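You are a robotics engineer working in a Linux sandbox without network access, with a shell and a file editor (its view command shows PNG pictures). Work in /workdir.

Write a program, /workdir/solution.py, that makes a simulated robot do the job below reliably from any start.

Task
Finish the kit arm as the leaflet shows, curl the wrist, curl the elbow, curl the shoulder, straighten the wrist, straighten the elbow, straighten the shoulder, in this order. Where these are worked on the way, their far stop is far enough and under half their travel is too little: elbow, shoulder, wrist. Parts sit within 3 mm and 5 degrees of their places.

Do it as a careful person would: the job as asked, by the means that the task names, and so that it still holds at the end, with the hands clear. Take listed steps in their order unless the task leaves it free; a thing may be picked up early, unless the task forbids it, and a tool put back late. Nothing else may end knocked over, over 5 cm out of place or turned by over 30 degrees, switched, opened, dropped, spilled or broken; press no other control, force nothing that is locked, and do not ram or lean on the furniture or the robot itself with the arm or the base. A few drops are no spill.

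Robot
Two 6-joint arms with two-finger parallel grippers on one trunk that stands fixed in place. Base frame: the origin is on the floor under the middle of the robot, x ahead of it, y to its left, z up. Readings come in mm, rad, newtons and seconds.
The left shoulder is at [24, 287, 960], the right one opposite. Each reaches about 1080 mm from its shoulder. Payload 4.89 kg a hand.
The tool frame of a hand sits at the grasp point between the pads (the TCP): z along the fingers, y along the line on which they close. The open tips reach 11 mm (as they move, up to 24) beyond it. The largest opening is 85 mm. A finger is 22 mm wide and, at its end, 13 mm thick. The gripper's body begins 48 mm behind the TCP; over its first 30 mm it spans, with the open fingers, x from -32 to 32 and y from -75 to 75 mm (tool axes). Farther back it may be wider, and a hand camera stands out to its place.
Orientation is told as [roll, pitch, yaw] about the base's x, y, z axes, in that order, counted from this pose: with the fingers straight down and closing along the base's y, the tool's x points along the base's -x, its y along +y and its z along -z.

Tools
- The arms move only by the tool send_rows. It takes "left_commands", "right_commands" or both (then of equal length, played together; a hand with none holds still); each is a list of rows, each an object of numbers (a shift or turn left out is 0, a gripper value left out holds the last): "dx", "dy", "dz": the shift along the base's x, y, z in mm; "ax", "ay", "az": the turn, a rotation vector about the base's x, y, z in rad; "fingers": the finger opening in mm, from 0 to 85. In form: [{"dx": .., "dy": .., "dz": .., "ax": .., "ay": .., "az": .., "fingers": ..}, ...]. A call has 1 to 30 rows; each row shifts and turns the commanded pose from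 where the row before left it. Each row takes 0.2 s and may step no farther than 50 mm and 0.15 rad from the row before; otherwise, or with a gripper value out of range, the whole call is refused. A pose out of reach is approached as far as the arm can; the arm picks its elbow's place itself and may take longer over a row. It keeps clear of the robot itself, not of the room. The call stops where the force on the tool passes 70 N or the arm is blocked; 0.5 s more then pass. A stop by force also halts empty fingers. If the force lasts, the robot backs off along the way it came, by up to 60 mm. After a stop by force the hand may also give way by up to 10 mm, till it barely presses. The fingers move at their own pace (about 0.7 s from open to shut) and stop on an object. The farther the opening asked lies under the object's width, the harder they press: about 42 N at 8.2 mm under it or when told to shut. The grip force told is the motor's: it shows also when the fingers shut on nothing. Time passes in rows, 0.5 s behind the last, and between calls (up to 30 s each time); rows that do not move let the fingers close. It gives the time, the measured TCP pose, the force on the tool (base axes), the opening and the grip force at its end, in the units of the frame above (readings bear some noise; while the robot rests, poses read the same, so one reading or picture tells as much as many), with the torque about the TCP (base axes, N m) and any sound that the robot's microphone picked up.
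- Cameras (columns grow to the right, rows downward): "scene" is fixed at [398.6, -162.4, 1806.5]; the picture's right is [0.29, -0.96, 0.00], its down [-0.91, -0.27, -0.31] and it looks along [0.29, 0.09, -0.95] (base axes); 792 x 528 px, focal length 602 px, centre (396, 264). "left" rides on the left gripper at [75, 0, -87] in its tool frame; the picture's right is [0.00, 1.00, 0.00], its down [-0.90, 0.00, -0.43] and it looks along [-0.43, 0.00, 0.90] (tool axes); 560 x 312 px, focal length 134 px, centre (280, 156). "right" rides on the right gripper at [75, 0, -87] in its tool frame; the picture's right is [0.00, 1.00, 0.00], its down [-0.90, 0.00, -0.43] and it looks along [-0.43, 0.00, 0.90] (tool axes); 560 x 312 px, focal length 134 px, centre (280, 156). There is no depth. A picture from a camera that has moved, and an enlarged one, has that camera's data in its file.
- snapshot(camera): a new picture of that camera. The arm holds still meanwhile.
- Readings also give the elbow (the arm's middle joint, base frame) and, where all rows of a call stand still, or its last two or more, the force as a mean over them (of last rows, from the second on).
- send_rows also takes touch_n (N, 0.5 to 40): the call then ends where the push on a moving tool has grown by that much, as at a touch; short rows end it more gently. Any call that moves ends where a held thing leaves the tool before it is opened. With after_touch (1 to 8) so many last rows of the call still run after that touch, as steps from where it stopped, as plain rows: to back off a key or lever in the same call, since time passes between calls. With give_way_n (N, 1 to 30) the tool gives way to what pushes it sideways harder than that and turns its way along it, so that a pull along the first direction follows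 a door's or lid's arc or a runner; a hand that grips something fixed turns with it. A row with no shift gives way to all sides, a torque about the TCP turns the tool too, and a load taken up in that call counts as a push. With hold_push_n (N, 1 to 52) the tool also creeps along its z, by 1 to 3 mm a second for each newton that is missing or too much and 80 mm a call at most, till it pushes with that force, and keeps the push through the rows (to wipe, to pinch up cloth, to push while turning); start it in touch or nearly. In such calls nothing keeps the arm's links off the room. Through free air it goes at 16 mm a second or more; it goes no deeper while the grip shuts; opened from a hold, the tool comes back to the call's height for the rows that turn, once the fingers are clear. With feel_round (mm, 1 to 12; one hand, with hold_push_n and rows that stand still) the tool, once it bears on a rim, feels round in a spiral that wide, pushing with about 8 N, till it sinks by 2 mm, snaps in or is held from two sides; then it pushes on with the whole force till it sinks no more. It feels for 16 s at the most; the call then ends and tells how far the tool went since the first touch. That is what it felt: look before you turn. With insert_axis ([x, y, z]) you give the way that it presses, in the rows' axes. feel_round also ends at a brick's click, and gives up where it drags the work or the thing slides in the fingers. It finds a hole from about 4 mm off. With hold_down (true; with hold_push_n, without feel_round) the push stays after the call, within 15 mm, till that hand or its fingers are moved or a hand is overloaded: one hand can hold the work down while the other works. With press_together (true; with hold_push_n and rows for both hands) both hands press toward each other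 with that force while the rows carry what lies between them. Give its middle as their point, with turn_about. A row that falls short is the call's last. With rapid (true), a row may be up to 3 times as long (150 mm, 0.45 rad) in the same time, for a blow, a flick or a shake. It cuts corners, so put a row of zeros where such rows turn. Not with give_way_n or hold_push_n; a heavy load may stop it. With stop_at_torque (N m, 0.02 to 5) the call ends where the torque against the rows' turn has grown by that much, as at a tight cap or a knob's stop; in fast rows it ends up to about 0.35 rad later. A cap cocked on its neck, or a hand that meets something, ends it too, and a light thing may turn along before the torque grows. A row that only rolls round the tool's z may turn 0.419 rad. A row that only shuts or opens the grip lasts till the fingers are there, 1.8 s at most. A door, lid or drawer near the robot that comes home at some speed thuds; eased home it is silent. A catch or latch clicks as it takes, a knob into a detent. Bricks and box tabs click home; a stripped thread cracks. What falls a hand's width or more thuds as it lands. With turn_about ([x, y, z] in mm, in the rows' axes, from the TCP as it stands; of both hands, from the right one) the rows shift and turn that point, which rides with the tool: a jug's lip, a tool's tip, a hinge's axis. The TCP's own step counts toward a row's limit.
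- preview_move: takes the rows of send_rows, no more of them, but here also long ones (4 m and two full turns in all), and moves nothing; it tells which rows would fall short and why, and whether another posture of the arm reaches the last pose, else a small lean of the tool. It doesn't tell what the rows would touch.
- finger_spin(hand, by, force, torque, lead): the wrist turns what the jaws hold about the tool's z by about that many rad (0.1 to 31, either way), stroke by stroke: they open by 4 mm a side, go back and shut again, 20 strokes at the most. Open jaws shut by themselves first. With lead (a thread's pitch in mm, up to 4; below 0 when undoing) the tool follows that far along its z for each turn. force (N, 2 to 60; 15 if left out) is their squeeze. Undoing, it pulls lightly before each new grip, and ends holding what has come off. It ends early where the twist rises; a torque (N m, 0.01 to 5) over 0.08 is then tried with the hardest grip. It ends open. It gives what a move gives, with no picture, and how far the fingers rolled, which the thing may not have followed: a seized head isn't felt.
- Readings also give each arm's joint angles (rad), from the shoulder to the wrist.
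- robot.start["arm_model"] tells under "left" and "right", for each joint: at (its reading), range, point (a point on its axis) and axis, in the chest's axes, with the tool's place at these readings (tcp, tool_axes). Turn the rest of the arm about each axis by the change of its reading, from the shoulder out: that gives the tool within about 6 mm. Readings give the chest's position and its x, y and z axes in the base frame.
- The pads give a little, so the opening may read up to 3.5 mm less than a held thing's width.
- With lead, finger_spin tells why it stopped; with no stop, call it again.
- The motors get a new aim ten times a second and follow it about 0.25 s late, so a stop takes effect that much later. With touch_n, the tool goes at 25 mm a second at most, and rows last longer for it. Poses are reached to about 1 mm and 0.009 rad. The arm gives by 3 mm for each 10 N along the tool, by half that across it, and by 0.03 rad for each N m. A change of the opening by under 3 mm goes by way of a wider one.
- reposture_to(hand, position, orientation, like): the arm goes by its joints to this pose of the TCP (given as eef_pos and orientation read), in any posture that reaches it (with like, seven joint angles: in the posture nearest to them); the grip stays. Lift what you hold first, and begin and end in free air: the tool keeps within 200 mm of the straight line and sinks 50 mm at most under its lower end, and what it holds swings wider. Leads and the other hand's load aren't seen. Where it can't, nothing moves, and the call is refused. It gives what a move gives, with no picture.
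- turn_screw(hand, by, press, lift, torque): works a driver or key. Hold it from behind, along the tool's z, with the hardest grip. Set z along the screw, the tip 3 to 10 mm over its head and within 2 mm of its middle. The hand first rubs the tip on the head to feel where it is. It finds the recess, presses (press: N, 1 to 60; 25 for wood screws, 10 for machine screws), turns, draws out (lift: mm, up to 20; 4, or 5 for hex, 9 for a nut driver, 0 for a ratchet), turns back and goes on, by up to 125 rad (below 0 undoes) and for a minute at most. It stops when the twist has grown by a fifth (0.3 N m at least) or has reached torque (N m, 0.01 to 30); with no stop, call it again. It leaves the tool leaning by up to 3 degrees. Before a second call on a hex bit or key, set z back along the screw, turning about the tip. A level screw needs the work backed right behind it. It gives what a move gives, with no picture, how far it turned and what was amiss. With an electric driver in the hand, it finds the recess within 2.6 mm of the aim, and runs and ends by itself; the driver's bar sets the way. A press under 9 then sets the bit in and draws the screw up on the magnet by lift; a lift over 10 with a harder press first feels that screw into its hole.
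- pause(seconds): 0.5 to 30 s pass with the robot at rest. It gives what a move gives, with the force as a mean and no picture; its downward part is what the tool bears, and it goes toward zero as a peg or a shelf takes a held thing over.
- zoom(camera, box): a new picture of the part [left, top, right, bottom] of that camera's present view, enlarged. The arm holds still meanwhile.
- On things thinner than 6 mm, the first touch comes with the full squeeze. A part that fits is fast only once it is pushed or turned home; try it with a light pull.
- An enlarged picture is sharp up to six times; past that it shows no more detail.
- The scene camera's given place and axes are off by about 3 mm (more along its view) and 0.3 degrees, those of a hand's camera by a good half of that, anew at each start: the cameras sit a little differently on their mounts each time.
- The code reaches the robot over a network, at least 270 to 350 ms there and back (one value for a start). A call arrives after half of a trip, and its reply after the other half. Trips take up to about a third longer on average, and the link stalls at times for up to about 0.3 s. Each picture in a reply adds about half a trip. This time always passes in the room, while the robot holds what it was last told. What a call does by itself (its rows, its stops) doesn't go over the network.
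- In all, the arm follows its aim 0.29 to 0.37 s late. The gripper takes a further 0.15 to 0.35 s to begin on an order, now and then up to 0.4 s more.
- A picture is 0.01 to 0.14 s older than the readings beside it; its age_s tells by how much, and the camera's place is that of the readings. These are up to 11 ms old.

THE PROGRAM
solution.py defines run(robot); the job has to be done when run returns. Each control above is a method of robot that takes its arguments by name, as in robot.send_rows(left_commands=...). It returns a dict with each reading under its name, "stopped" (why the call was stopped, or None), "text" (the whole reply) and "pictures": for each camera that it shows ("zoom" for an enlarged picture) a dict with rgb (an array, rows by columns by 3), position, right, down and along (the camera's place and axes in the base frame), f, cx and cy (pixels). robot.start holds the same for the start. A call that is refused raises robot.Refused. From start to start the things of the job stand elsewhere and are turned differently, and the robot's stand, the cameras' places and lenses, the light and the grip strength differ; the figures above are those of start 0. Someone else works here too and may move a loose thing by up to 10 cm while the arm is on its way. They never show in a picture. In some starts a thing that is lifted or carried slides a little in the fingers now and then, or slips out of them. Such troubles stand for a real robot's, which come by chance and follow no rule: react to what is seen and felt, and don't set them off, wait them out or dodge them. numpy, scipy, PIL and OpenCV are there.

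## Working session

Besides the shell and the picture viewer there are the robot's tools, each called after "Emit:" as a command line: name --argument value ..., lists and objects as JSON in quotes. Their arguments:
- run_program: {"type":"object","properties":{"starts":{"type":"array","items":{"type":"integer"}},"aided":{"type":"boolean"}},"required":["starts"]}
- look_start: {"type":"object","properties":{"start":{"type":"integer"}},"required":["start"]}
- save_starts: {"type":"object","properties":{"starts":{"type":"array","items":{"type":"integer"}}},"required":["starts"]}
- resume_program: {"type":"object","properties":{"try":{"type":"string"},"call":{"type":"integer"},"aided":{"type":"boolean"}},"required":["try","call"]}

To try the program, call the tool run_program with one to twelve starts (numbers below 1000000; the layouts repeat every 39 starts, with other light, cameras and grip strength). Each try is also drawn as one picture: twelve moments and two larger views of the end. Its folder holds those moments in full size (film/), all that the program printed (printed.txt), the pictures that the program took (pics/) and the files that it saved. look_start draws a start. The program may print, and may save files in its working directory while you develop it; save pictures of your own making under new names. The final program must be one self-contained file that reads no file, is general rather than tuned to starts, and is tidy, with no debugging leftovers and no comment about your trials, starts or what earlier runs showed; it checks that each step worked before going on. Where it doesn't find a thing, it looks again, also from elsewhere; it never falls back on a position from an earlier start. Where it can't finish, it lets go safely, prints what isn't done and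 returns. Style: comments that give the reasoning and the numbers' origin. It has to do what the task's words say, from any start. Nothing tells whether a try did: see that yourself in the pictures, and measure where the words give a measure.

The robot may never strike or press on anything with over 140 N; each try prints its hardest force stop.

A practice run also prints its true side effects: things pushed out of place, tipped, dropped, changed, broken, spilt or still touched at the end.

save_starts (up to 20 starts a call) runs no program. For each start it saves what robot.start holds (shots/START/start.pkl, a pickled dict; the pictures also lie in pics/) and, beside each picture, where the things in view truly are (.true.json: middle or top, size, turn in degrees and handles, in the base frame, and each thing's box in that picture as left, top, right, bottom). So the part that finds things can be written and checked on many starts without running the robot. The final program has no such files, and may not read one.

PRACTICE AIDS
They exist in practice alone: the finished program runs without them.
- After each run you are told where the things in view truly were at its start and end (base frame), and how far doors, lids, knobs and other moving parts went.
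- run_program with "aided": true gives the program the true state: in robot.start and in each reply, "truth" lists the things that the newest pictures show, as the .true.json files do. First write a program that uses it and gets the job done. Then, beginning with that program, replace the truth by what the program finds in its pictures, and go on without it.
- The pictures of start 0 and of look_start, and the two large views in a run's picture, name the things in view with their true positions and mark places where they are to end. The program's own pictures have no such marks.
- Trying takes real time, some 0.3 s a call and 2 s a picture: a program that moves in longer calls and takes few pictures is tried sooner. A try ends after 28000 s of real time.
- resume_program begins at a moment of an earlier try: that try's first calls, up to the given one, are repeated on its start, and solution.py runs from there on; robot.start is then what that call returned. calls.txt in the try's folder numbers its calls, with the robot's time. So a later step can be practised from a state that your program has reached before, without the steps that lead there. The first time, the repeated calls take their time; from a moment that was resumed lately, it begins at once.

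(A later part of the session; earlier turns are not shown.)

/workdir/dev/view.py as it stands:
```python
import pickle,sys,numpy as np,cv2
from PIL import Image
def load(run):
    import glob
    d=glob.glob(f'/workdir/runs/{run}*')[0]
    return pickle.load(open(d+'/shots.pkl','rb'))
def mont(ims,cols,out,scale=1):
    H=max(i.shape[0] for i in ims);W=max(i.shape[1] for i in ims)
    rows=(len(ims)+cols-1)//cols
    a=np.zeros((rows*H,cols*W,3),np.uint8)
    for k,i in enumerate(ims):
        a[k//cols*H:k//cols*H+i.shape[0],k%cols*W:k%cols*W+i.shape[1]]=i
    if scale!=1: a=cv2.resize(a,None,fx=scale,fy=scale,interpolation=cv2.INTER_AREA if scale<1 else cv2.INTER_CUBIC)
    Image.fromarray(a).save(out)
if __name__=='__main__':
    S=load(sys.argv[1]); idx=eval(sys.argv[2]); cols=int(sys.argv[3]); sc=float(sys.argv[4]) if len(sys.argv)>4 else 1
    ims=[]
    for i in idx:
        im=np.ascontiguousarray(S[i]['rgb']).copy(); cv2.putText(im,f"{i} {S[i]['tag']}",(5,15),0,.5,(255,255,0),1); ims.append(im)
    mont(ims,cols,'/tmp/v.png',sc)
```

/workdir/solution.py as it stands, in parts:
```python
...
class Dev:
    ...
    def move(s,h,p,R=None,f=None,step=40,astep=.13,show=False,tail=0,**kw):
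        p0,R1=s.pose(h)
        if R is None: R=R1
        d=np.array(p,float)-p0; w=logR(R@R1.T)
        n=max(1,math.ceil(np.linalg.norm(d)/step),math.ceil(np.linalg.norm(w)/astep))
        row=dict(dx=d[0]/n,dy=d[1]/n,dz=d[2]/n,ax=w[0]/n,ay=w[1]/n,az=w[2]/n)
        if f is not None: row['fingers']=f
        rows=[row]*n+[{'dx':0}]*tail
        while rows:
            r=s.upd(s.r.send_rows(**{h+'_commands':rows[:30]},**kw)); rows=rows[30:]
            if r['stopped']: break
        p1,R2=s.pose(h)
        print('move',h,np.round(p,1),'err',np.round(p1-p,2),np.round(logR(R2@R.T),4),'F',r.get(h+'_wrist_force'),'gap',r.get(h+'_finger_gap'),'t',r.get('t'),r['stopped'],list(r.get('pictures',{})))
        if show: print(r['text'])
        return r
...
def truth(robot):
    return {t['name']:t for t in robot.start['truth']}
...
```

```bash
mkdir -p /workdir/src; cd /workdir/src
cat > a_frames.py <<'E'
import itertools
import math

import cv2
import numpy as np
from scipy.spatial import ConvexHull
from scipy.spatial.transform import Rotation

DEG = math.pi / 180
inv = np.linalg.inv
norm = np.linalg.norm


class Trouble(Exception):
    """A step did not work; the text tells what was seen or felt."""


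# ---------------------------------------------------------------- frames
# A pose is a 4 x 4 matrix. Lengths are in mm, angles in rad.

def shift(x=0., y=0., z=0.):
    pose = np.eye(4)
    pose[:3, 3] = x, y, z
    return pose


def turn(x=0., y=0., z=0.):
    pose = np.eye(4)
    pose[:3, :3] = Rotation.from_rotvec([x, y, z]).as_matrix()
    return pose


def carry(pose, points):
    return np.asarray(points, float) @ pose[:3, :3].T + pose[:3, 3]


def moved(pose, by):
    """The pose shifted along the base's axes."""
    return shift(*by) @ pose


def step_between(a, b):
    """Shift and rotation vector, in the base's axes, that take pose a to pose b."""
    return b[:3, 3] - a[:3, 3], Rotation.from_matrix(b[:3, :3] @ a[:3, :3].T).as_rotvec()


def line(a, b, stride, swing):
    """Poses from a (left out) to b, at most stride mm and swing rad apart."""
    way, spin = step_between(a, b)
    count = max(1, math.ceil(norm(way) / stride), math.ceil(norm(spin) / swing))
    share = np.arange(1, count + 1)[:, None] / count
    poses = np.tile(np.eye(4), (count, 1, 1))
    poses[:, :3, :3] = Rotation.from_rotvec(share * spin).as_matrix() @ a[:3, :3]
    poses[:, :3, 3] = a[:3, 3] + share * way
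    return list(poses)


FINGERS_DOWN = turn(y=math.pi)     # the tool's axes at orientation [0, 0, 0]

E
cat > b_shapes.py <<'E'

# ---------------------------------------------------------------- shapes

def rect(x, y, length, width, z):
    return [(x + a * length / 2, y + b * width / 2, z) for a, b in ((-1, -1), (1, -1), (1, 1), (-1, 1))]


def block(x, y, length, width, low, high):
    return rect(x, y, length, width, low) + rect(x, y, length, width, high)


def circle(radius, corners):
    return [(radius * math.cos(a), radius * math.sin(a)) for a in np.arange(corners) * 2 * math.pi / corners]


def drum(x, y, radius, low, high, corners=20):
    return [(x + a, y + b, z) for a, b in circle(radius, corners) for z in (low, high)]


def walls(x, y, length, width, thick, low, high):
    return [solid for s in (-1, 1) for solid in (
        block(x + s * (length - thick) / 2, y, thick, width, low, high),
        block(x, y + s * (width - thick) / 2, length, thick, low, high))]


def cheeks(inner, outer, *ends):
    """The two side plates of a link; each end is a disc (height, radius) about the x axis."""
    return [[(s * x, a, z + b) for z, radius in ends for a, b in circle(radius, 20) for x in (inner, outer)]
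            for s in (-1, 1)]


def pillow(length, width, height, radius):
    """A block with all its edges rounded."""
    ball = np.array([v for v in itertools.product((0, .42, 1), repeat=3) if max(v) == 1])
    core = np.array([length, width, height]) / 2 - radius
    corner = core + radius * ball / norm(ball, axis=1)[:, None]
    return np.vstack([corner * signs for signs in itertools.product((-1, 1), repeat=3)]) + [0, 0, height / 2]


class Shape:
    """Convex solids and flat marks on them, with points sampled along all their edges."""

    def __init__(self, solids, marks=(), spacing=1.):
        self.solids = [np.array(solid, float) for solid in solids]
        self.marks = [np.array(mark, float) for mark in marks]
        self.planes = []
        edges = []
        for corners in self.solids:
            hull = ConvexHull(corners)
            self.planes.append(np.unique(hull.equations.round(5), axis=0))
            for face, k in itertools.product(range(len(hull.simplices)), range(3)):
                other = hull.neighbors[face, k]
                sides = hull.equations[[face, other], :3]
                if face < other and sides[0] @ sides[1] < .9999:
                    edges.append((*corners[np.delete(hull.simplices[face], k)], sides))
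        for corners in self.marks:                   # listed anticlockwise, seen from outside
            out = np.cross(corners[1] - corners[0], corners[2] - corners[1])
            edges += [(a, b, np.array([out, out]) / norm(out)) for a, b in zip(corners, np.roll(corners, -1, 0))]
        samples = []
        for a, b, sides in edges:
            length = norm(b - a)
            count = max(1, round(length / spacing))
            samples += [(a + (b - a) * (k + .5) / count, (b - a) / length, sides, length / count / spacing)
                        for k in range(count)]
        self.points, self.tangents, self.sides, self.weights = map(np.array, zip(*samples))
        # An edge that bends by under 35 degrees belongs to a round face and shows only as an outline.
        bend = (self.sides[:, 0] * self.sides[:, 1]).sum(1)
        self.sharp = (bend < math.cos(35 * DEG)) | (bend > .99995)
        corners = np.vstack(self.solids)
        self.low, self.high = corners.min(0), corners.max(0)
        self.middle, self.size = (self.low + self.high) / 2, self.high - self.low

    def hides(self, eye, points):
        """Which of the points lie behind a solid, seen from the eye (all in the shape's frame)."""
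        hidden = np.zeros(len(points), bool)
        for planes in self.planes:
            out = points @ planes[:, :3].T + planes[:, 3] + .15       # a point on a face is outside
            rate = (eye - points) @ planes[:, :3].T + 1e-9
            cross = -out / rate
            hidden |= np.where(rate < 0, cross, 0).max(1) < np.where(rate > 0, cross, 1).min(1).clip(None, 1)
        return hidden

    def edges_seen(self, eye):
        """Which samples show as an edge from the eye (in the shape's frame)."""
        sight = eye - self.points
        facing = (self.sides * sight[:, None]).sum(2) / norm(sight, axis=1)[:, None]
        seen = np.where(self.sharp, facing.max(1) > .1, facing.prod(1) < 0)
        seen[seen] = ~self.hides(eye, self.points[seen])
        return seen


class Thing:
    """A shape at a pose, told in the frame of its parent: another thing, a hand, or the base (None)."""

    def __init__(self, shape, pose, parent=None):
        self.shape, self.pose, self.parent = shape, pose, parent

    def world(self, view=None):
        return self.pose if self.parent is None else self.parent.world(view) @ self.pose

    def rides_on(self, other):
        return self is other or isinstance(self.parent, Thing) and self.parent.rides_on(other)


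# The kit's sizes were measured in close pictures taken from many sides.
# Kit frame: origin on the table under the arm, x along the joints' axes and away from the
# table's front edge, y toward the end of the plate that carries the tray.
PLATE = Shape(
    [block(0, 45, 159.7, 229.8, 0, 6.5), block(-35, 105, 53.6, 71.7, 6.5, 9.6)]      # plate, white board
    + [block(-35 + s * 18, 105, 4.5, 43.5, 9.6, 18.1) for s in (-1, 1)]               # its two sockets
    + walls(40, 105, 44.1, 75.1, 3, 6.5, 15.1)                                        # battery tray
    + [drum(0, 0, 50, 6.5, 10.2, 48), drum(0, 0, 42.9, 10.2, 55.4, 48), block(0, 0, 33, 19, 55.4, 95)],
    [rect(-35, 139, 24, 4, 9.7)], spacing=1.5)                                        # yellow mark
# Each link has its origin on its own pivot and stands upright along z.
UPPER_ARM = Shape(cheeks(18.5, 22, (0, 17), (59, 12))
                  + [block(0, 0, 37, 25, 27, 56), block(0, 0, 23.4, 17.3, 56, 94)], spacing=1.5)
FOREARM = Shape(cheeks(13, 16, (0, 11), (44, 9))
                + [block(0, 0, 26, 16, 20, 53), block(0, 0, 14, 11.5, 53, 76.5)], spacing=1.5)
CUP = Shape(cheeks(8.4, 11, (0, 6.9), (8, 6.9)) + [block(0, 0, 22.3, 29.7, 12.6, 17.5)]
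            + walls(0, 0, 19.1, 29.8, 3, 17.5, 26.9), spacing=.7)
# Each loose part has its origin under its middle, x along its length and z up as it is mounted.
BATTERY = Shape([pillow(67.8, 37, 19.2, 4.6)], [rect(s * 20, 0, 6.1, 27.1, 19.4) for s in (-1, 1)])
BOARD = Shape([block(0, 0, 59.7, 45.8, 8.5, 10.1)]
              + [solid for s in (-1, 1) for solid in (
                  block(6, s * 6.35, 31.8, 4.6, 10.1, 18.7),                          # sockets
                  drum(-20.1, s * 11, 3.9, 10.1, 18),                                 # capacitors
                  block(0, s * 18, 40.6, 2.5, 6, 8.5))],                              # pin strips
              [rect(-27.9, 0, 3.4, 24.1, 10.6)])                                      # yellow strip
RECEIVER = Shape([block(0, 0, 36, 16, 8.5, 10.1), block(0, 0, 17.7, 9.9, 10.1, 15.1)]
                 + [block(s * 14.1, 0, 4, 6, 10.1, 11.1) for s in (-1, 1)], spacing=.7)
SERVO = Shape([block(0, 0, 23, 12.2, 0, 26), drum(0, 0, 2.5, 26, 32)],
              [[(s * x, -s * 6.2, z) for x, z, _ in rect(0, 18.2, 16.2, 9.2, 0)] for s in (-1, 1)], spacing=.7)
CLAW = Shape([block(0, 0, 29.8, 19, 0, 14.1), block(0, 0, 34, 19, 14.1, 23.4)]
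             + [solid for s in (-1, 1) for solid in (
                 rect(s * 11.6, 0, 8.9, 11.8, 23.4) + rect(s * 9.1, 0, 4.2, 8.2, 52),
                 block(s * 6.9, 0, 1, 7, 40, 51.2))], spacing=.7)

E
cat > c_vision.py <<'E'

# ---------------------------------------------------------------- measuring in pictures

class View:
    """A picture, with its camera and with where the hands were when it was taken."""

    def __init__(self, picture, camera, hands):
        self.rgb, self.camera = picture["rgb"], camera
        self.focal, self.centre = picture["f"], np.array([picture["cx"], picture["cy"]])
        self.tools = {hand: hand.pose for hand in hands}
        self.screens = [Thing(hand_shape(hand.gap), hand.pose) for hand in hands if camera.parent is hand]
        # The power lifts the edges of dark parts; the blur takes the grain off.
        self.smooth = cv2.GaussianBlur(255 * (self.rgb.astype(np.float32) / 255) ** .8, (0, 0), .7)

    def eye(self):
        return self.camera.world(self)

    def project(self, points):
        """Pixels and depths of points of the base frame."""
        local = carry(inv(self.eye()), points)
        depth = np.maximum(local[..., 2], 1.)
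        return self.centre + self.focal * local[..., :2] / depth[..., None], depth

    def holds(self, pixels, border=4):
        return ((pixels > border) & (pixels < np.array(self.rgb.shape[1::-1]) - border)).all(-1)

    def edge_near(self, pixels, normals, reach):
        """Offset along each normal to the best edge within reach (pixels), and that edge's contrast."""
        steps = np.arange(-math.ceil(reach) - 2, math.ceil(reach) + 2.1, .5)
        profile = 0
        for aside in (-1.5, 0, 1.5):
            at = pixels[:, None] + steps[:, None] * normals[:, None] + aside * normals[:, None, ::-1] * [-1, 1]
            profile = profile + cv2.remap(self.smooth, (at - .5).astype(np.float32), None, cv2.INTER_CUBIC,
                                          borderMode=cv2.BORDER_REPLICATE) / 3
        slope = norm(profile[:, 2:] - profile[:, :-2], axis=2)
        before, here, after, steps = slope[:, :-2], slope[:, 1:-1], slope[:, 2:], steps[2:-2]
        merit = here * ((here > before) & (here >= after)) * np.exp(-.85 * (steps / reach) ** 2)
        best = np.arange(len(pixels)), merit.argmax(1)
        bulge = np.minimum(before[best] - 2 * here[best] + after[best], -1e-6)
        offset = steps[best[1]] + np.clip(.25 * (before[best] - after[best]) / bulge, -.25, .25)
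        return offset, np.where(merit[best] > 0, here[best], 0)


class Edges:
    """The edges of one thing that a view should show, each paired with the nearest edge in the picture."""

    def __init__(self, thing, view, others, reach):
        self.thing, self.view = thing, view
        shape, pose, eye = thing.shape, thing.world(view), view.eye()
        points = carry(pose, shape.points)
        pixels, depth = view.project(points)
        seen = view.holds(pixels) & (depth > 20) & shape.edges_seen(carry(inv(pose), eye[:3, 3]))
        for other in others + view.screens:
            if other is not thing and seen.any():
                back = inv(other.world(view))
                seen[seen] = ~other.shape.hides(carry(back, eye[:3, 3]), carry(back, points[seen]))
        self.count = int(seen.sum())
        if not self.count:
            return
        self.own, self.points, pixels, depth = shape.points[seen], points[seen], pixels[seen], depth[seen]
        along = view.project(self.points + .01 * shape.tangents[seen] @ pose[:3, :3].T)[0] - pixels
        self.normals = along[:, ::-1] * [1, -1] / (norm(along, axis=1)[:, None] + 1e-12)
        self.scale = view.focal / np.median(depth)                    # pixels per mm
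        self.reach = max(1.5, reach * self.scale)
        self.offsets, contrast = view.edge_near(pixels, self.normals, self.reach)
        self.lengths = shape.weights[seen]
        self.trust = contrast ** 2 / (contrast ** 2 + 12 ** 2)        # grain reaches about 5 grey levels
        slant = ((pixels - view.centre) * self.normals).sum(1, keepdims=True)
        self.slopes = np.hstack([self.normals * view.focal, -slant]) @ eye[:3, :3].T / depth[:, None]

    def rates(self, free):
        """Pixels that each edge moves along its normal, per shift and turn of a thing about its own axes."""
        sign = int(self.thing.rides_on(free)) - int(self.view.camera is free)
        pose = free.world(self.view)
        spin = np.cross(self.points - pose[:3, 3], self.slopes)
        return sign * np.hstack([self.slopes @ pose[:3, :3], spin @ pose[:3, :3]])


def fit(things, views, free, reach=2., screens=()):
    """Moves the free things until the edges of all things lie on those in the pictures.

    free tells for a thing or camera how far it may be off, along (mm) and about (degrees) its own
    axes; 0 holds it. reach (mm) is how far edges are looked for at first. Returns, for each thing,
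    the share of its edges that the pictures bear out.
    """
    stiffness = 1 / (np.concatenate([np.multiply(s, [1, 1, 1, DEG, DEG, DEG]) for s in free.values()]) + 1e-6) ** 2
    gone = np.zeros(len(stiffness))
    reaches = [reach * .7 ** k for k in range(12) if reach * .7 ** k > .4] + [.4, .4]
    for reach in reaches:
        found = [Edges(thing, view, [*things, *screens], reach) for view in views for thing in things]
        found = [edges for edges in found if edges.count]
        if not found:
            break
        rates = np.vstack([np.hstack([edges.rates(thing) for thing in free]) for edges in found])
        offsets = np.concatenate([edges.offsets for edges in found])
        weights = np.concatenate([edges.trust * edges.lengths for edges in found])
        slack = np.concatenate([np.full(edges.count, max(.5, edges.reach / 4)) for edges in found])
        step = np.zeros_like(gone)
        for _ in range(6):
            # Cauchy weights let edges that belong to something else fall out. Neighbouring
            # samples err together, so ten of them count as one.
            weighted = rates.T * (weights / (slack ** 2 + (offsets - rates @ step) ** 2) / 10)
            step = np.linalg.solve(weighted @ rates + np.diag(stiffness), weighted @ offsets - stiffness * gone)
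        gone += step
        for thing, (x, y, z, *spin) in zip(free, step.reshape(-1, 6)):
            thing.pose = thing.pose @ shift(x, y, z) @ turn(*spin)
    shares = {}
    for thing in things:
        mine = [edges for edges in found if edges.thing is thing]
        borne = sum((e.lengths * e.trust * (abs(e.offsets) < max(1, .3 * e.scale))).sum() for e in mine)
        shares[thing] = borne / (sum(e.lengths.sum() for e in mine) + 10)
    return shares

E
cat > e_hand.py <<'E'

# ---------------------------------------------------------------- hands

def tip_reach(gap):
    """How far the finger tips stand beyond the TCP: they swing on 57.5 mm links, 11 mm when open."""
    return math.sqrt(57.5 ** 2 - (gap / 2 - 5.7) ** 2) - 33


def hand_shape(gap):
    """What the fingers and their links hide from the hand's own camera."""
    tip = tip_reach(gap)
    return Shape([solid for s in (-1, 1) for solid in (
        block(0, s * (gap / 2 + 6.7), 23.5, 15, tip - 45, tip + .7),
        block(0, s * (gap / 2 + 16), 40, 36, tip - 52, tip - 36) + block(0, s * 35, 42, 70, -90, -89))], spacing=50)


class Hand:
    def __init__(self, job, name):
        self.job, self.robot, self.name = job, job.robot, name
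        self.side = 1 if name == "left" else -1
        self.read(self.robot.start)
        self.aim = self.pose            # rows add up on the commanded pose, not on the measured one
        picture = self.robot.start["pictures"][name]
        self.lens = picture
        self.camera = Thing(None, inv(self.pose) @ camera_pose(picture), self)

    def world(self, view=None):
        return view.tools[self] if view else self.pose

    def read(self, reply):
        name = self.name
        self.pose = np.eye(4)
        self.pose[:3, :3] = Rotation.from_euler("xyz", reply[name + "_orientation"]).as_matrix()
        self.pose = moved(self.pose @ FINGERS_DOWN, reply[name + "_eef_pos"])
        self.gap = reply[name + "_finger_gap"]
        self.force = np.array(reply[name + "_wrist_force"])
        self.torque = np.array(reply[name + "_ft_torque"])
        self.reply = reply

    def send(self, poses, fingers=None, **options):
        """One row to each of the poses. Returns why the robot stopped early, or None."""
        for first in range(0, len(poses), 30):
            rows = []
            for pose in poses[first:first + 30]:
                way, spin = step_between(self.aim, pose)
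                rows.append(dict(zip(("dx", "dy", "dz", "ax", "ay", "az"), map(float, [*way, *spin]))))
                self.aim = pose
            if fingers is not None:
                rows[0]["fingers"] = float(fingers)
            self.read(self.robot.send_rows(**{self.name + "_commands": rows}, **options))
            if self.reply["stopped"]:
                self.aim = self.pose
                return self.reply["stopped"]
        return None

    def go(self, *goals, stride=45., swing=.13, **options):
        poses = [self.aim]
        for goal in goals:
            poses += line(poses[-1], goal, stride, swing)
        return self.send(poses[1:], **options)

    def set_fingers(self, gap):
        self.send([self.aim] * 3, fingers=gap)

    def look(self, points, margin=0.):
        """An enlarged picture that holds the points, with margin mm around them."""
        return self.job.zoom(self.name, self.camera, self.lens, points, margin)


def camera_pose(picture):
    pose = shift(*picture["position"])
    axes = np.array([picture["right"], picture["down"], picture["along"]]).T
    pose[:3, :3] = Rotation.from_matrix(axes).as_matrix()
    return pose

E
cat > t_base.py <<'E'

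import pickle, time
def yaw(T): return math.degrees(math.atan2(T[1,0],T[0,0]))
def fmt(T):
    return ' '.join(f'{v:.2f}' for v in T[:3,3])+' | '+' '.join(f'{v:.2f}' for v in Rotation.from_matrix(T[:3,:3]).as_euler('xyz',degrees=True))
NOV=[0]
def overlay(view,things,tag):
    im=cv2.resize((255*(view.rgb/255.)**.7).astype(np.uint8),None,fx=1.5,fy=1.5,interpolation=cv2.INTER_CUBIC)
    for t in things:
        e=Edges(t,view,list(things),.4)
        if not e.count: continue
        for q,o,w in zip(view.project(e.points)[0],e.offsets,e.trust):
            x,y=(q*1.5).astype(int); im[y:y+2,x:x+2]=(0,255,0) if abs(o)<1 and w>.2 else (255,0,0) if w>.2 else (0,0,255)
    cv2.putText(im,f'{NOV[0]} {tag}',(5,20),0,.6,(255,255,0),2)
    cv2.imwrite(f'ov_{NOV[0]:03d}.jpg',im[...,::-1]); NOV[0]+=1
class TJob:
    def __init__(s,robot):
        s.robot=robot; s.hands=[Hand(s,n) for n in ('left','right')]; s.left,s.right=s.hands
        s.truth={t['name']:t for t in robot.start.get('truth',[])}
    def zoom(s,name,camera,lens,points,margin):
        local=carry(inv(camera.world()),np.reshape(points,(-1,3))); size=np.array(lens['rgb'].shape[1::-1],float)
        px=[lens['cx'],lens['cy']]+lens['f']*local[:,:2]/local[:,2:]; pad=lens['f']*margin/local[:,2].min()
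        lo,hi=px.min(0)-pad,px.max(0)+pad
        half=size/2*np.clip(((hi-lo)/size).max(),1/6,1); mid=np.clip((lo+hi)/2,half,size-half)
        r=s.robot.zoom(camera=name,box=[float(v) for v in (*(mid-half),*(mid+half))])
        for t in r.get('truth',[]): s.truth[t['name']]=t
        return View(r['pictures']['zoom'],camera,s.hands)
    def make_kit(s,T):
        s.kit=Thing(PLATE,T); s.sh=Thing(UPPER_ARM,shift(z=85),s.kit); s.el=Thing(FOREARM,shift(z=85),s.sh); s.wr=Thing(CUP,shift(z=70),s.el)
        s.all=[s.kit,s.sh,s.el,s.wr]
def corners(t): return carry(t.world(),block(*t.shape.middle[:2],*t.shape.size[:2],t.shape.low[2],t.shape.high[2]))
def say(h,tag=''):
    r=h.reply; w,sp=step_between(h.aim,h.pose)
    print(f"{tag} t={r['t']:.0f} p={np.round(h.pose[:3,3],1)} lag={np.round(w,1)} {np.round(sp*1e3)} F={h.force} T={h.torque} gap={h.gap} g={r[h.name+'_grip_force']} {r['stopped'] or ''}", *[l for l in r['text'].split('\n') if not l.startswith(('t:','left_','right_','chest'))])
def down(x,y,z,a,tilt=0): return shift(x,y,z)@turn(z=a*DEG)@FINGERS_DOWN@turn(y=tilt*DEG)
def survey(j,h,poses):
    vs=[]
    for T in poses:
        h.go(T); vs.append(h.look(carry(j.kit.world(),block(0,100,140,110,6,20))))
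    t=time.time()
    sh=fit(j.all,vs,{j.kit:(3,3,2,0,0,1),h.camera:(3,3,4,.3,.3,.3)},4)
    print('survey',fmt(j.kit.pose),'cam',fmt(h.camera.pose),np.round(list(sh.values()),2),time.time()-t)
    for v in vs: overlay(v,j.all,'survey')
E
cat > t1.py <<'E'
def pick(j,h,shape,name,grip,opening,flip=False):
    t=j.truth[name]; part=Thing(shape,shift(*t['centre'][:2],742)@turn(z=t['yaw']*DEG))
    G=part.pose@grip
    h.go(moved(h.aim,[0,0,max(0,1080-h.aim[2,3])]),moved(G@shift(x=-40),[0,0,1080-G[2,3]]),G@shift(-40,0,-60),fingers=opening)
    v=h.look(corners(part),8); sh=fit([part],[v],{part:(3,3,.3,0,0,3)},2.5); overlay(v,[part],name); print(name,fmt(part.pose),sh[part])
    G=part.pose@grip
    h.go(G@shift(z=-25)); say(h,'pre')
    h.go(G,touch_n=8,stride=10); say(h,'down')
    h.set_fingers(0); say(h,'shut')
    part.pose=inv(h.pose)@part.pose; part.parent=h; print('expected in hand',fmt(part.pose))
    h.go(moved(h.aim,[0,0,40]),stride=20); say(h,'lift')
    v=h.look(corners(part),5); sh=fit([part],[v],{part:(2,2,2,2,2,2)},2); overlay(v,[part],name+' held'); print('seen in hand',fmt(part.pose),sh[part])
    return part
def settle(h,goal,tol=.3,tries=8):
    for k in range(tries):
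        w,sp=step_between(h.pose,goal)
        if norm(w[:2])<tol and norm(sp)<.006: break
        h.go(moved(turn(*sp*(norm(sp)>.004))@shift(*-h.aim[:3,3])@h.aim,h.aim[:3,3]+w*.7))
    w,sp=step_between(goal,h.pose); print('settled',k,np.round(w,2),np.round(sp*1e3))
def place(j,h,part,seat,hover,depth):
    G=seat@inv(part.pose)
    h.go(moved(h.aim,[0,0,max(0,1080-h.aim[2,3])]),moved(G,[0,0,1080-G[2,3]]),moved(G,[0,0,hover+20]))
    v=h.look(corners(part),25); sh=fit([part]+j.all,[v],{part:(2,2,2,2,2,2)},1.5); overlay(v,[part]+j.all,'hover'); print('seen in hand',fmt(part.pose),sh[part])
    G=seat@inv(part.pose)
    h.go(moved(G,[0,0,hover]),stride=10); settle(h,moved(G,[0,0,hover]))
    for k in range(depth):
        h.go(moved(h.aim,[0,0,-1.5])); say(h,'part rel seat '+fmt(inv(seat)@part.world()))
        if h.force[2]>30: break
    v=h.look(corners(part),15); overlay(v,[part]+j.all,'before fit'); sh=fit([part]+j.all,[v],{part:(2,2,2,2,2,2)},1.5); overlay(v,[part]+j.all,'pressed'); print('rel seat',fmt(inv(seat)@part.world()),sh[part])
    for k in range(6):
        h.go(moved(h.aim,[0,0,3])); say(h,'pull '+fmt(inv(seat)@part.world()))
        if h.force[2]<-5: break
    h.go(moved(h.aim,[0,0,-3*k]),stride=3); say(h,'back')
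    part.pose=part.world(); part.parent=None
    h.set_fingers(h.gap+14); say(h,'open')
    h.go(moved(h.aim,[0,0,50]),stride=20)
    v=h.look(corners(part),15); sh=fit([part]+j.all,[v],{part:(2,2,2,2,2,2)},2); overlay(v,[part]+j.all,'left'); print('rel seat',fmt(inv(seat)@part.world()),sh[part])
    j.all.append(part)
def run(robot):
    j=TJob(robot); h=j.left
    j.make_kit(shift(658,0,742)); K=j.kit
    j.right.go(down(400,-400,1200,0))
    survey(j,h,[down(640,120,1060,0),down(620,150,900,-90),down(600,130,880,-20,0),down(600,130,900,0,-25)])
    up=lambda z,a=0: shift(z=z)@turn(z=a*DEG)@FINGERS_DOWN
    b=pick(j,h,BATTERY,'green battery pack',up(10+tip_reach(37),0),55)
    place(j,h,b,K.pose@shift(40,105,6.5)@turn(z=-90*DEG),12,16)
    b=pick(j,h,BOARD,'black servo board',up(5+tip_reach(46),0),64) 
    place(j,h,b,K.pose@shift(-35,105,12.1)@turn(z=-90*DEG),9,16)
E
cat a_frames.py b_shapes.py c_vision.py e_hand.py t_base.py t1.py > ../solution.py
python3 - <<'E'
import json
for t in json.load(open('/workdir/shots/12/pics/000_scene.true.json'))['things']: print(t)
E
cd ..; python3 -c "
import time;t=time.time();import solution;print(time.time()-t, len(solution.BATTERY.points),len(solution.PLATE.points))"
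```

```text
{'name': 'green battery pack', 'centre': [517.0, 83.0, 751.0], 'size': [68.0, 37.0, 19.0], 'yaw': -150.0, 'tilt': 0, 'foot_top_z': [742.0, 761.0], 'box': [347, 286, 376, 333]}
{'name': 'black servo board', 'centre': [508.0, 194.0, 751.0], 'size': [60.0, 46.0, 19.0], 'yaw': 120.0, 'tilt': 0, 'foot_top_z': [742.0, 761.0], 'box': [271, 271, 313, 305]}
{'name': 'red receiver stick', 'centre': [483.0, -47.0, 750.0], 'size': [36.0, 16.0, 15.0], 'yaw': 65.0, 'tilt': 0, 'foot_top_z': [742.0, 757.0], 'box': [422, 351, 447, 376]}
{'name': 'purple claw servo', 'centre': [619.0, -159.0, 759.0], 'size': [23.0, 12.0, 32.0], 'yaw': 32.0, 'tilt': 0, 'foot_top_z': [743.0, 775.0], 'box': [531, 296, 545, 317]}
{'name': 'white claw', 'centre': [534.0, -43.0, 768.0], 'size': [34.0, 19.0, 52.0], 'yaw': -27.0, 'tilt': 0, 'foot_top_z': [742.0, 794.0], 'box': [432, 316, 458, 342]}
{'name': 'wrist', 'centre': [658.0, 0.0, 997.0], 'handles': [[658.0, 0.0, 1002.0]], 'moves': 'turns', 'axis': [1.0, 0.0, 0.0], 'pivot': [658.0, 0.0, 982.0], 'now': 0.0, 'shut_open': [0.0, 50.0], 'box': [447, 162, 476, 193]}
{'name': 'elbow', 'centre': [658.0, 0.0, 948.0], 'handles': [[658.0, 0.0, 952.0]], 'moves': 'turns', 'axis': [1.0, 0.0, 0.0], 'pivot': [658.0, 0.0, 912.0], 'now': 0.0, 'shut_open': [0.0, 80.0], 'box': [444, 185, 469, 220]}
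{'name': 'shoulder', 'centre': [658.0, 0.0, 872.0], 'handles': [[658.0, 0.0, 867.0]], 'moves': 'turns', 'axis': [1.0, 0.0, 0.0], 'pivot': [658.0, 0.0, 827.0], 'now': 0.0, 'shut_open': [0.0, 30.0], 'box': [435, 196, 468, 248]}
{'name': 'flanged rod bearing', 'centre': [563.0, 291.0, 760.0], 'size': [30.0, 29.0, 36.0], 'yaw': -90.0, 'tilt': 0, 'foot_top_z': [742.0, 778.0], 'box': [239, 222, 258, 241]}
{'name': 'black bump stop', 'centre': [503.0, 291.0, 750.0], 'size': [28.0, 27.0, 16.0], 'yaw': -90.0, 'tilt': 0, 'foot_top_z': [742.0, 758.0], 'box': [222, 258, 243, 278]}
{'name': 'flanged rod bearing', 'centre': [563.0, 353.0, 760.0], 'size': [30.0, 29.0, 36.0], 'yaw': -90.0, 'tilt': 0, 'foot_top_z': [742.0, 778.0], 'box': [202, 208, 222, 227]}
{'name': 'black bump stop', 'centre': [503.0, 353.0, 750.0], 'size': [28.0, 27.0, 16.0], 'yaw': -90.0, 'tilt': 0, 'foot_top_z': [742.0, 758.0], 'box': [186, 243, 206, 264]}
1.043402910232544 2696 5046
```

```bash
cd /workdir/src; python3 - <<'E'
s=open('t1.py').read()
s=s.replace("h.go(moved(h.aim,[0,0,max(0,1080-h.aim[2,3])]),moved(G,[0,0,1080-G[2,3]])","h.go(moved(h.aim,[0,0,max(0,1080-h.aim[2,3])]),down(560,120,1080,0),moved(G,[0,0,1080-G[2,3]])")
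s=s.replace("h.go(moved(h.aim,[0,0,max(0,1080-h.aim[2,3])]),moved(G@shift(x=-40)","h.go(moved(h.aim,[0,0,max(0,1080-h.aim[2,3])]),down(560,120*h.side,1080,0),moved(G@shift(x=-40)")
open('t1.py','w').write(s)
E
cat a_frames.py b_shapes.py c_vision.py e_hand.py t_base.py t1.py > ../solution.py
```

```text
(no output)
```

Emit:
run_program --starts '[12]' --aided true

```text
start 12: the program ran to its end; ended at 169 s after 96 calls; force stops 0; side effects: none; picture: runs/009_start12/film.png
truly, at the start (base frame, mm): green battery pack middle [517.0, 83.0, 751.0], turned -150.0 degrees; black servo board middle [508.0, 194.0, 751.0], turned 120.0 degrees; red receiver stick middle [483.0, -47.0, 750.0], turned 65.0 degrees; purple claw servo middle [619.0, -159.0, 759.0], turned 32.0 degrees; white claw middle [534.0, -43.0, 768.0], turned -27.0 degrees; wrist middle [658.0, 0.0, 997.0], turned to 0.0 degrees (shut 0.0, open 50.0); elbow middle [658.0, 0.0, 948.0], turned to 0.0 degrees (shut 0.0, open 80.0); shoulder middle [658.0, 0.0, 872.0], turned to 0.0 degrees (shut 0.0, open 30.0); flanged rod bearing middle [563.0, 291.0, 760.0], turned -90.0 degrees; black bump stop middle [503.0, 291.0, 750.0], turned -90.0 degrees; flanged rod bearing middle [563.0, 353.0, 760.0], turned -90.0 degrees; black bump stop middle [503.0, 353.0, 750.0], turned -90.0 degrees
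truly, at the end (base frame, mm): green battery pack middle [698.0, 105.0, 757.0], turned -90.0 degrees; black servo board middle [471.0, 224.0, 751.0], turned 171.0 degrees; red receiver stick middle [483.0, -47.0, 750.0], turned 65.0 degrees; purple claw servo middle [619.0, -159.0, 759.0], turned 32.0 degrees; white claw middle [534.0, -43.0, 768.0], turned -27.0 degrees; wrist middle [658.0, 0.0, 997.0], turned to 0.0 degrees (shut 0.0, open 50.0); elbow middle [658.0, 0.0, 948.0], turned to 0.0 degrees (shut 0.0, open 80.0); shoulder middle [658.0, 0.0, 872.0], turned to 0.0 degrees (shut 0.0, open 30.0); flanged rod bearing middle [563.0, 291.0, 760.0], turned -90.0 degrees; yellow pinion middle [743.0, 291.0, 749.0], turned -90.0 degrees; black bump stop middle [503.0, 291.0, 750.0], turned -90.0 degrees; kit arm leaflet middle [875.0, 33.0, 875.0], turned -89.0 degrees; red thumb nut middle [623.0, 353.0, 748.0], turned 90.0 degrees; flanged rod bearing middle [563.0, 353.0, 760.0], turned -90.0 degrees; purple hand wheel middle [743.0, 353.0, 752.0], turned -90.0 degrees; black bump stop middle [503.0, 353.0, 750.0], turned -90.0 degrees
truly, parts that move: wrist turns from 0 (shut) to 50 (open) degrees: 0 at the start, 0 to 0 on the way, 0 at the end; elbow turns from 0 (shut) to 80 (open) degrees: 0 at the start, 0 to 0 on the way, 0 at the end; shoulder turns from 0 (shut) to 30 (open) degrees: 0 at the start, 0 to 0 on the way, 0 at the end
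t rel seat -0.15 1.07 -6.10 | 0.18 0.22 -0.08 t=151 p=[623.3 106.1 775. ] lag=[1.5 1.8 5.8] [ 1.  2. 14.] F=[-5.9  3.5 14.7] T=[ 0.07  0.04 -0.01] gap=0.0 g=25.6  left joints allow a turn about the tool's z of: [1.745, -4.189]
part rel seat -0.09 1.02 -6.20 | 0.30 0.11 -0.08 t=153 p=[623.2 106.1 774.9] lag=[1.4 1.8 7.2] [-1.  0. 14.] F=[-5.4  2.1 16.5] T=[ 0.04  0.05 -0.03] gap=0.0 g=25.7  left joints allow a turn about the tool's z of: [1.745, -4.189]
part rel seat -0.04 1.05 -6.19 | 0.36 -0.01 -0.03 t=154 p=[623.2 106.1 774.9] lag=[1.4 1.8 8.7] [-3. -1. 15.] F=[-5.3  1.9 18.7] T=[ 0.04  0.03 -0.02] gap=0.0 g=25.9  left joints allow a turn about the tool's z of: [1.745, -4.189]
rel seat -0.18 3.08 -6.18 | 0.98 -0.28 -0.19 0.14668111639047565
pull -0.23 3.16 -6.08 | 0.92 -0.16 -0.19 t=156 p=[623.3 106.1 775. ] lag=[1.5 1.8 5.8] [-1.  0. 15.] F=[-3.8  1.  14.6] T=[0. 0. 0.] gap=0.0 g=26.2  left joints allow a turn about the tool's z of: [1.745, -4.189]
pull -0.18 3.10 -6.08 | 0.81 -0.28 -0.19 t=158 p=[623.3 106.1 775. ] lag=[1.5 1.8 2.8] [-3.  2. 15.] F=[-2.1  0.3  7.3] T=[ 0.   -0.01  0.04] gap=0.0 g=26.1  left joints allow a turn about the tool's z of: [1.745, -4.189]
pull 0.47 3.25 -6.19 | 0.69 -0.16 -0.24 t=159 p=[623.5 105.4 774.9] lag=[ 1.7  1.1 -0.3] [-0.  4. 14.] F=[-0.1 -0.1  1.3] T=[ 0.   -0.01 -0.03] gap=0.0 g=25.7  left joints allow a turn about the tool's z of: [1.745, -4.189]
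pull 0.52 3.05 -2.49 | 0.69 -0.28 -0.24 t=160 p=[623.3 105.4 778.6] lag=[1.5 1.1 0.4] [-2.  4. 14.] F=[ 0.2  0.6 -1.2] T=[ 0.03  0.02 -0.03] gap=0.0 g=25.8  left joints allow a turn about the tool's z of: [1.745, -4.189]
pull 0.62 2.95 0.21 | 0.69 -0.28 -0.24 t=161 p=[623.2 105.3 781.3] lag=[1.4 1.  0.1] [-2.  4. 14.] F=[-0.9  0.5  1.1] T=[0.01 0.01 0.01] gap=0.0 g=26.1  left joints allow a turn about the tool's z of: [1.745, -4.189]
pull 0.92 2.05 3.31 | 0.69 -0.28 -0.24 t=162 p=[622.3 105.  784.4] lag=[0.5 0.7 0.2] [-2.  4. 14.] F=[ 1.1 -1.  -0.4] T=[-0.04  0.01 -0.02] gap=0.0 g=25.6  left joints allow a turn about the tool's z of: [1.745, -4.189]
back t=165 p=[623.  106.4 774.8] lag=[1.2 2.1 5.6] [-3.  0. 14.] F=[-4.   1.7 12. ] T=[0.04 0.01 0.01] gap=0.0 g=26.1  left joints allow a turn about the tool's z of: [1.745, -4.189]
open t=167 p=[622.7 106.5 775.9] lag=[0.9 2.2 6.7] [-1.  2. 14.] F=[0.  0.  2.8] T=[-0.02 -0.01  0.01] gap=14.0 g=0.1  left joints allow a turn about the tool's z of: [1.745, -4.189]
rel seat 0.19 3.20 -5.47 | -0.65 -1.00 -0.16 0.1500792487728511
```

```bash
cd /workdir; sed 's/left joints allow.*//' runs/009_start12/printed.txt | cut -c1-260 | head -64; cat > dev/ov.py <<'E'
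import sys,glob,cv2,numpy as np
sys.path.insert(0,'/workdir/dev')
from view import mont
d=glob.glob(f'/workdir/runs/{sys.argv[1]}*')[0]
fs=sorted(glob.glob(d+'/ov_*.jpg'))
if len(sys.argv)>2 and sys.argv[2]!='all': fs=[fs[i] for i in eval(sys.argv[2]) if i<len(fs)]
cols=int(sys.argv[3]) if len(sys.argv)>3 else 3
ims=[cv2.imread(f)[...,::-1] for f in fs]
ims=[cv2.resize(i,(840,int(840*i.shape[0]/i.shape[1])))[:560] if i.shape[1]!=840 else i for i in ims]
mont(ims,cols,'/tmp/v.png',float(sys.argv[4]) if len(sys.argv)>4 else min(1,2000/840/cols))
E
python3 dev/ov.py 009 "range(2,16)" 3
```

```text
survey 657.22 -0.21 742.04 | -0.00 -0.00 -0.07 cam 78.43 -0.39 -91.59 | -25.50 -0.06 90.28 [0.79 0.55 0.   0.  ] 1.7400813102722168
green battery pack 516.31 83.50 742.20 | 0.00 0.00 -150.65 0.8025627853111602
pre t=28 p=[515.6  84.2 802.6] lag=[-0.7  0.7  2.3] [-3.  1.  4.] F=[-0.5 -0.5 -0.6] T=[0.03 0.   0.01] gap=55.0 g=0.1  
down t=30 p=[516.1  83.4 775.7] lag=[-0.2 -0.1  0.4] [-2. -1.  4.] F=[0.1 0.5 0. ] T=[ 0.04 -0.01 -0.01] gap=55.0 g=0.1  
shut t=32 p=[516.1  83.4 775.7] lag=[-0.2 -0.1  0.4] [-3. -1.  4.] F=[0.4 0.4 0.4] T=[ 0.01 -0.01  0.04] gap=36.8 g=32.3  
expected in hand 0.23 -0.09 33.50 | 179.83 0.00 -179.76
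lift t=34 p=[516.8  84.  815.8] lag=[0.5 0.5 0.5] [-2. -1.  4.] F=[ 0.1 -0.4 -0.6] T=[-0.02  0.    0.01] gap=36.8 g=32.2  
seen in hand -0.38 -0.57 34.73 | 178.82 0.79 -179.53 0.8554004317232261
seen in hand -0.50 -0.54 34.89 | 178.62 0.97 -179.32 0.7489863739513253
settled 7 [-0.16  0.24  0.36] [-3.  3. -1.]
part rel seat -0.05 -0.30 10.95 | -0.07 -0.15 -0.01 t=58 p=[696.8 104.8 794.4] lag=[ 1.4 -0.   0.9] [-1. -1.  2.] F=[ 0.1  0.3 -0.7] T=[0.02 0.   0.03] gap=36.8 g=31.5  
part rel seat -0.15 -0.30 9.85 | -0.07 -0.15 -0.01 t=60 p=[696.8 104.9 793.3] lag=[1.4 0.1 1.3] [-1. -1.  2.] F=[ 0.4 -0.1 -1.4] T=[ 0.02 -0.02 -0.01] gap=36.8 g=32.1  
part rel seat -0.05 -0.10 7.45 | -0.07 -0.15 -0.01 t=61 p=[697.  104.8 790.9] lag=[ 1.6 -0.   0.4] [-1. -1.  2.] F=[-0.6  0.1 -0.3] T=[0.   0.   0.01] gap=36.8 g=32.2  
part rel seat -0.25 -0.30 5.85 | -0.07 -0.15 -0.01 t=62 p=[696.8 105.  789.3] lag=[1.4 0.2 0.3] [-1. -1.  2.] F=[ 0.5 -1.3 -0.9] T=[ 0.    0.02 -0.02] gap=36.8 g=31.1  
part rel seat 0.15 -0.20 4.75 | -0.07 -0.15 -0.12 t=63 p=[696.9 104.6 788.2] lag=[ 1.5 -0.2  0.7] [-1. -1. -0.] F=[-0.1 -0.1 -0.9] T=[-0.01  0.02 -0.02] gap=36.8 g=31.5  
part rel seat 0.25 0.20 3.45 | -0.07 -0.15 -0.01 t=65 p=[697.3 104.5 786.9] lag=[ 1.9 -0.3  0.9] [-1. -1.  2.] F=[ 0.  -0.9 -1. ] T=[ 0.02 -0.02  0.  ] gap=36.8 g=31.5  
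part rel seat -0.05 -0.20 2.76 | 0.10 -0.15 -0.24 t=66 p=[696.8 104.8 786.2] lag=[ 1.4 -0.   1.7] [-1. -4. -2.] F=[ 2.5 -0.4 -0.4] T=[-0.06 -0.1  -0.1 ] gap=36.8 g=31.9  
part rel seat 0.08 -0.10 0.56 | 0.10 -0.03 -0.24 t=67 p=[696.9 104.6 784. ] lag=[ 1.5 -0.2  1. ] [ 1. -4. -2.] F=[ 2.9  0.7 -0.6] T=[ 0.03 -0.06 -0.13] gap=36.8 g=32.0  
part rel seat 0.55 0.04 -0.74 | -0.01 -0.15 -0.24 t=68 p=[697.1 104.2 782.7] lag=[ 1.7 -0.6  1.2] [-1. -2. -2.] F=[2.2 1.  1. ] T=[ 0.01 -0.01 -0.09] gap=36.8 g=31.7  
part rel seat 0.53 0.10 -1.04 | -0.07 -0.43 -0.12 t=70 p=[697.2 104.4 782.4] lag=[ 1.8 -0.4  2.4] [-6. -1. -0.] F=[ 0.7 -0.8  3.9] T=[-0.22  0.04 -0.07] gap=36.8 g=31.7  
part rel seat 0.43 0.10 -1.04 | -0.07 -0.43 -0.12 t=71 p=[697.2 104.5 782.4] lag=[ 1.8 -0.3  3.9] [-6. -1. -0.] F=[0.7 1.9 7.2] T=[-0.2  0.1 -0.1] gap=36.8 g=32.0  
part rel seat 0.70 0.13 -1.14 | -0.18 -0.55 -0.12 t=72 p=[697.3 104.3 782.3] lag=[ 1.9 -0.5  5.3] [-8.  1.  0.] F=[1.  1.7 8.7] T=[-0.24  0.12 -0.06] gap=36.8 g=31.6  
part rel seat 0.64 0.06 -1.44 | -0.29 -0.78 -0.12 t=74 p=[697.3 104.5 782. ] lag=[ 1.9 -0.3  6.5] [-12.   3.   0.] F=[-1.3 -0.7 12.3] T=[-0.33  0.22 -0.02] gap=36.8 g=32.0  
part rel seat 0.70 0.26 -1.55 | -0.47 -0.55 -0.12 t=75 p=[697.6 104.3 781.9] lag=[ 2.2 -0.5  7.9] [-8.  6.  0.] F=[-1.9  1.6 15.4] T=[-0.23  0.34 -0.05] gap=36.8 g=32.2  
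part rel seat 0.86 0.39 -1.55 | -0.41 -0.50 -0.12 t=76 p=[697.7 104.1 781.9] lag=[ 2.3 -0.7  9.4] [-7.  5.  0.] F=[-0.7  1.9 17. ] T=[-0.21  0.31 -0.04] gap=36.8 g=32.0  
part rel seat 0.90 0.46 -1.55 | -0.47 -0.55 -0.12 t=77 p=[697.8 104.1 781.9] lag=[ 2.4 -0.7 10.9] [-8.  6.  0.] F=[-2.  -0.4 18.7] T=[-0.18  0.47 -0.03] gap=36.8 g=31.2  
rel seat -0.14 0.58 -0.30 | 0.27 0.05 0.43 0.7845467772311404
pull -0.08 0.62 -0.30 | 0.32 0.11 0.43 t=80 p=[697.8 104.  781.9] lag=[ 2.4 -0.8  7.9] [-7.  5.  0.] F=[-0.6  1.8 15. ] T=[-0.19  0.34 -0.07] gap=36.8 g=31.9  
pull -0.21 0.52 -0.20 | 0.67 0.17 0.54 t=81 p=[697.5 104.1 782. ] lag=[ 2.1 -0.7  5. ] [-6. -1.  2.] F=[ 0.7 -0.3  8.8] T=[-0.19  0.13  0.03] gap=36.8 g=31.9  
pull -0.65 0.25 -0.10 | 0.55 0.23 0.54 t=82 p=[697.3 104.5 782.1] lag=[ 1.9 -0.3  2.1] [-5.  1.  2.] F=[-1.1 -0.6  2.5] T=[-0.13  0.07 -0.02] gap=36.8 g=31.3  
pull -0.75 0.11 1.41 | 0.66 0.57 0.54 t=84 p=[697.1 104.4 783.6] lag=[ 1.7 -0.4  0.6] [ 1. -1.  2.] F=[ 1.1  0.7 -0.4] T=[ 0.   -0.01 -0.02] gap=36.8 g=31.6  
pull -0.48 0.05 4.40 | 0.72 0.45 0.42 t=85 p=[697.  104.2 786.6] lag=[ 1.6 -0.6  0.6] [-1. -2. -0.] F=[ 2.2  0.2 -0.3] T=[ 0.05 -0.12 -0.06] gap=36.8 g=32.0  
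pull -1.28 -0.05 7.31 | 0.89 0.46 0.42 t=86 p=[696.8 105.  789.5] lag=[1.4 0.2 0.5] [-1. -5. -0.] F=[ 1.6 -0.1  0.4] T=[ 0.04 -0.02 -0.07] gap=36.8 g=31.8  
back t=88 p=[697.3 104.5 781.9] lag=[ 1.9 -0.3  7.9] [-6.  1. -2.] F=[ 1.1  0.  14.3] T=[-0.18  0.29 -0.07] gap=36.8 g=31.6  
open t=92 p=[697.4 104.6 781.9] lag=[ 2.  -0.2  7.9] [-6.  1. -2.] F=[-0.4 -0.1 -0.6] T=[ 0.03 -0.01  0.  ] gap=51.1 g=0.1  
rel seat 0.22 0.15 -1.90 | 0.63 -0.61 0.04 0.814708050608974
black servo board 508.28 194.06 742.26 | 0.00 -0.00 119.51 0.736725752974683
pre t=107 p=[510.8 193.1 795.5] lag=[ 2.5 -1.   1.4] [-0.  4.  0.] F=[-0.6 -0.6  0.1] T=[-0.01  0.03  0.03] gap=64.4 g=0.1  
down t=109 p=[510.3 192.8 770.2] lag=[ 2.  -1.3  1.1] [-3.  1.  0.] F=[ 0.   0.3 -1.6] T=[ 0.02 -0.01  0.  ] gap=64.4 g=0.1  
shut t=111 p=[510.3 192.7 770.3] lag=[ 2.  -1.4  1.2] [-3.  1.  0.] F=[-0.4 -0.4  0. ] T=[-0.01  0.01  0.  ] gap=46.0 g=31.2  
expected in hand -2.23 1.03 28.04 | 179.89 0.11 -179.99
lift t=113 p=[509.7 193.9 810.4] lag=[ 1.4 -0.2  1.3] [-3.  1.  0.] F=[ 0.4 -0.1  0.8] T=[-0.01 -0.01  0.  ] gap=46.0 g=31.2  
seen in hand -1.77 -0.27 27.84 | 179.66 0.01 -179.84 0.7252408392604727
seen in hand -1.22 0.69 26.94 | -178.61 0.01 -179.97 0.1747216594713602
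settled 2 [-0.22 -0.16  0.  ] [-0. -1. -1.]
part rel seat 1.36 0.11 8.00 | 0.07 -0.01 -0.08 t=135 p=[622.4 104.7 789.1] lag=[0.6 0.4 0.4] [-2.  4. 14.] F=[-0.2  0.3  0.3] T=[-0.05 -0.04  0.03] gap=0.0 g=26.1  
part rel seat 1.06 0.11 6.00 | 0.07 -0.01 -0.08 t=136 p=[622.4 105.  787.1] lag=[ 0.6  0.7 -0.1] [-2.  4. 14.] F=[ 0.9 -0.1 -0.7] T=[ 0.01 -0.01  0.02] gap=0.0 g=25.4  
part rel seat 1.26 0.11 5.00 | 0.07 -0.01 -0.08 t=138 p=[622.4 104.8 786.1] lag=[0.6 0.5 0.4] [-2.  4. 14.] F=[ 0.4  0.7 -1.1] T=[ 0.01 -0.02  0.01] gap=0.0 g=25.8  
part rel seat 1.16 0.11 4.00 | 0.07 -0.01 -0.08 t=139 p=[622.4 104.9 785.1] lag=[0.6 0.6 0.9] [-2.  4. 14.] F=[-0.6  0.2  0.4] T=[ 0.    0.01 -0.01] gap=0.0 g=25.4  
part rel seat -0.14 0.81 1.90 | 0.07 -0.01 -0.08 t=140 p=[623.1 106.2 783. ] lag=[1.3 1.9 0.3] [-2.  4. 14.] F=[ 0.6  0.7 -0.7] T=[-0.01  0.03  0.  ] gap=0.0 g=25.6  
part rel seat 0.16 -0.19 0.10 | 0.07 -0.01 -0.08 t=141 p=[622.1 105.9 781.2] lag=[0.3 1.6 0. ] [-2.  4. 14.] F=[-0.1 -0.5  0. ] T=[ 0.   -0.02  0.03] gap=0.0 g=26.4  
part rel seat -0.24 0.91 -1.40 | 0.07 -0.01 -0.08 t=143 p=[623.2 106.3 779.7] lag=[1.4 2.  0. ] [-2.  4. 14.] F=[0.4 0.2 0.1] T=[ 0.02 -0.01  0.02] gap=0.0 g=25.5  
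part rel seat -0.34 0.91 -2.50 | 0.07 -0.01 -0.08 t=144 p=[623.2 106.4 778.6] lag=[1.4 2.1 0.4] [-2.  4. 14.] F=[ 0.3 -0.1 -0.3] T=[0.02 0.04 0.  ] gap=0.0 g=26.1  
part rel seat -0.04 0.81 -4.70 | 0.07 -0.01 -0.08 t=145 p=[623.1 106.1 776.4] lag=[ 1.3  1.8 -0.3] [-2.  4. 14.] F=[ 0.6 -0.6  0.4] T=[-0.02 -0.01  0.  ] gap=0.0 g=25.9  
part rel seat -0.04 1.01 -6.00 | 0.07 -0.01 -0.08 t=146 p=[623.3 106.1 775.1] lag=[ 1.5  1.8 -0.1] [-2.  4. 14.] F=[-0.1 -0.3 -0.3] T=[-0.01  0.   -0.01] gap=0.0 g=25.7  
part rel seat -0.04 1.07 -6.00 | 0.18 -0.01 -0.08 t=148 p=[623.3 106.1 775.1] lag=[1.5 1.8 1.4] [-3.  2. 14.] F=[-0.7  0.   1.8] T=[ 0.   -0.01 -0.03] gap=0.0 g=26.5  
part rel seat -0.04 0.97 -6.10 | 0.18 -0.01 -0.08 t=149 p=[623.2 106.1 775. ] lag=[1.4 1.8 2.8] [-3.  2. 14.] F=[-2.6  0.5  7.2] T=[-0.03  0.    0.01] gap=0.0 g=25.8  
part rel seat -0.04 1.02 -6.09 | 0.30 -0.01 -0.08 t=150 p=[623.2 106.1 775. ] lag=[1.4 1.8 4.3] [-3.  0. 14.] F=[-3.4  0.8 11.1] T=[0.04 0.   0.  ] gap=0.0 g=25.2  
part rel seat -0.15 1.07 -6.10 | 0.18 0.22 -0.08 t=151 p=[623.3 106.1 775. ] lag=[1.5 1.8 5.8] [ 1.  2. 14.] F=[-5.9  3.5 14.7] T=[ 0.07  0.04 -0.01] gap=0.0 g=25.6  
part rel seat -0.09 1.02 -6.20 | 0.30 0.11 -0.08 t=153 p=[623.2 106.1 774.9] lag=[1.4 1.8 7.2] [-1.  0. 14.] F=[-5.4  2.1 16.5] T=[ 0.04  0.05 -0.03] gap=0.0 g=25.7  
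part rel seat -0.04 1.05 -6.19 | 0.36 -0.01 -0.03 t=154 p=[623.2 106.1 774.9] lag=[1.4 1.8 8.7] [-3. -1. 15.] F=[-5.3  1.9 18.7] T=[ 0.04  0.03 -0.02] gap=0.0 g=25.9  
rel seat -0.18 3.08 -6.18 | 0.98 -0.28 -0.19 0.14668111639047565
pull -0.23 3.16 -6.08 | 0.92 -0.16 -0.19 t=156 p=[623.3 106.1 775. ] lag=[1.5 1.8 5.8] [-1.  0. 15.] F=[-3.8  1.  14.6] T=[0. 0. 0.] gap=0.0 g=26.2  
pull -0.18 3.10 -6.08 | 0.81 -0.28 -0.19 t=158 p=[623.3 106.1 775. ] lag=[1.5 1.8 2.8] [-3.  2. 15.] F=[-2.1  0.3  7.3] T=[ 0.   -0.01  0.04] gap=0.0 g=26.1  
```

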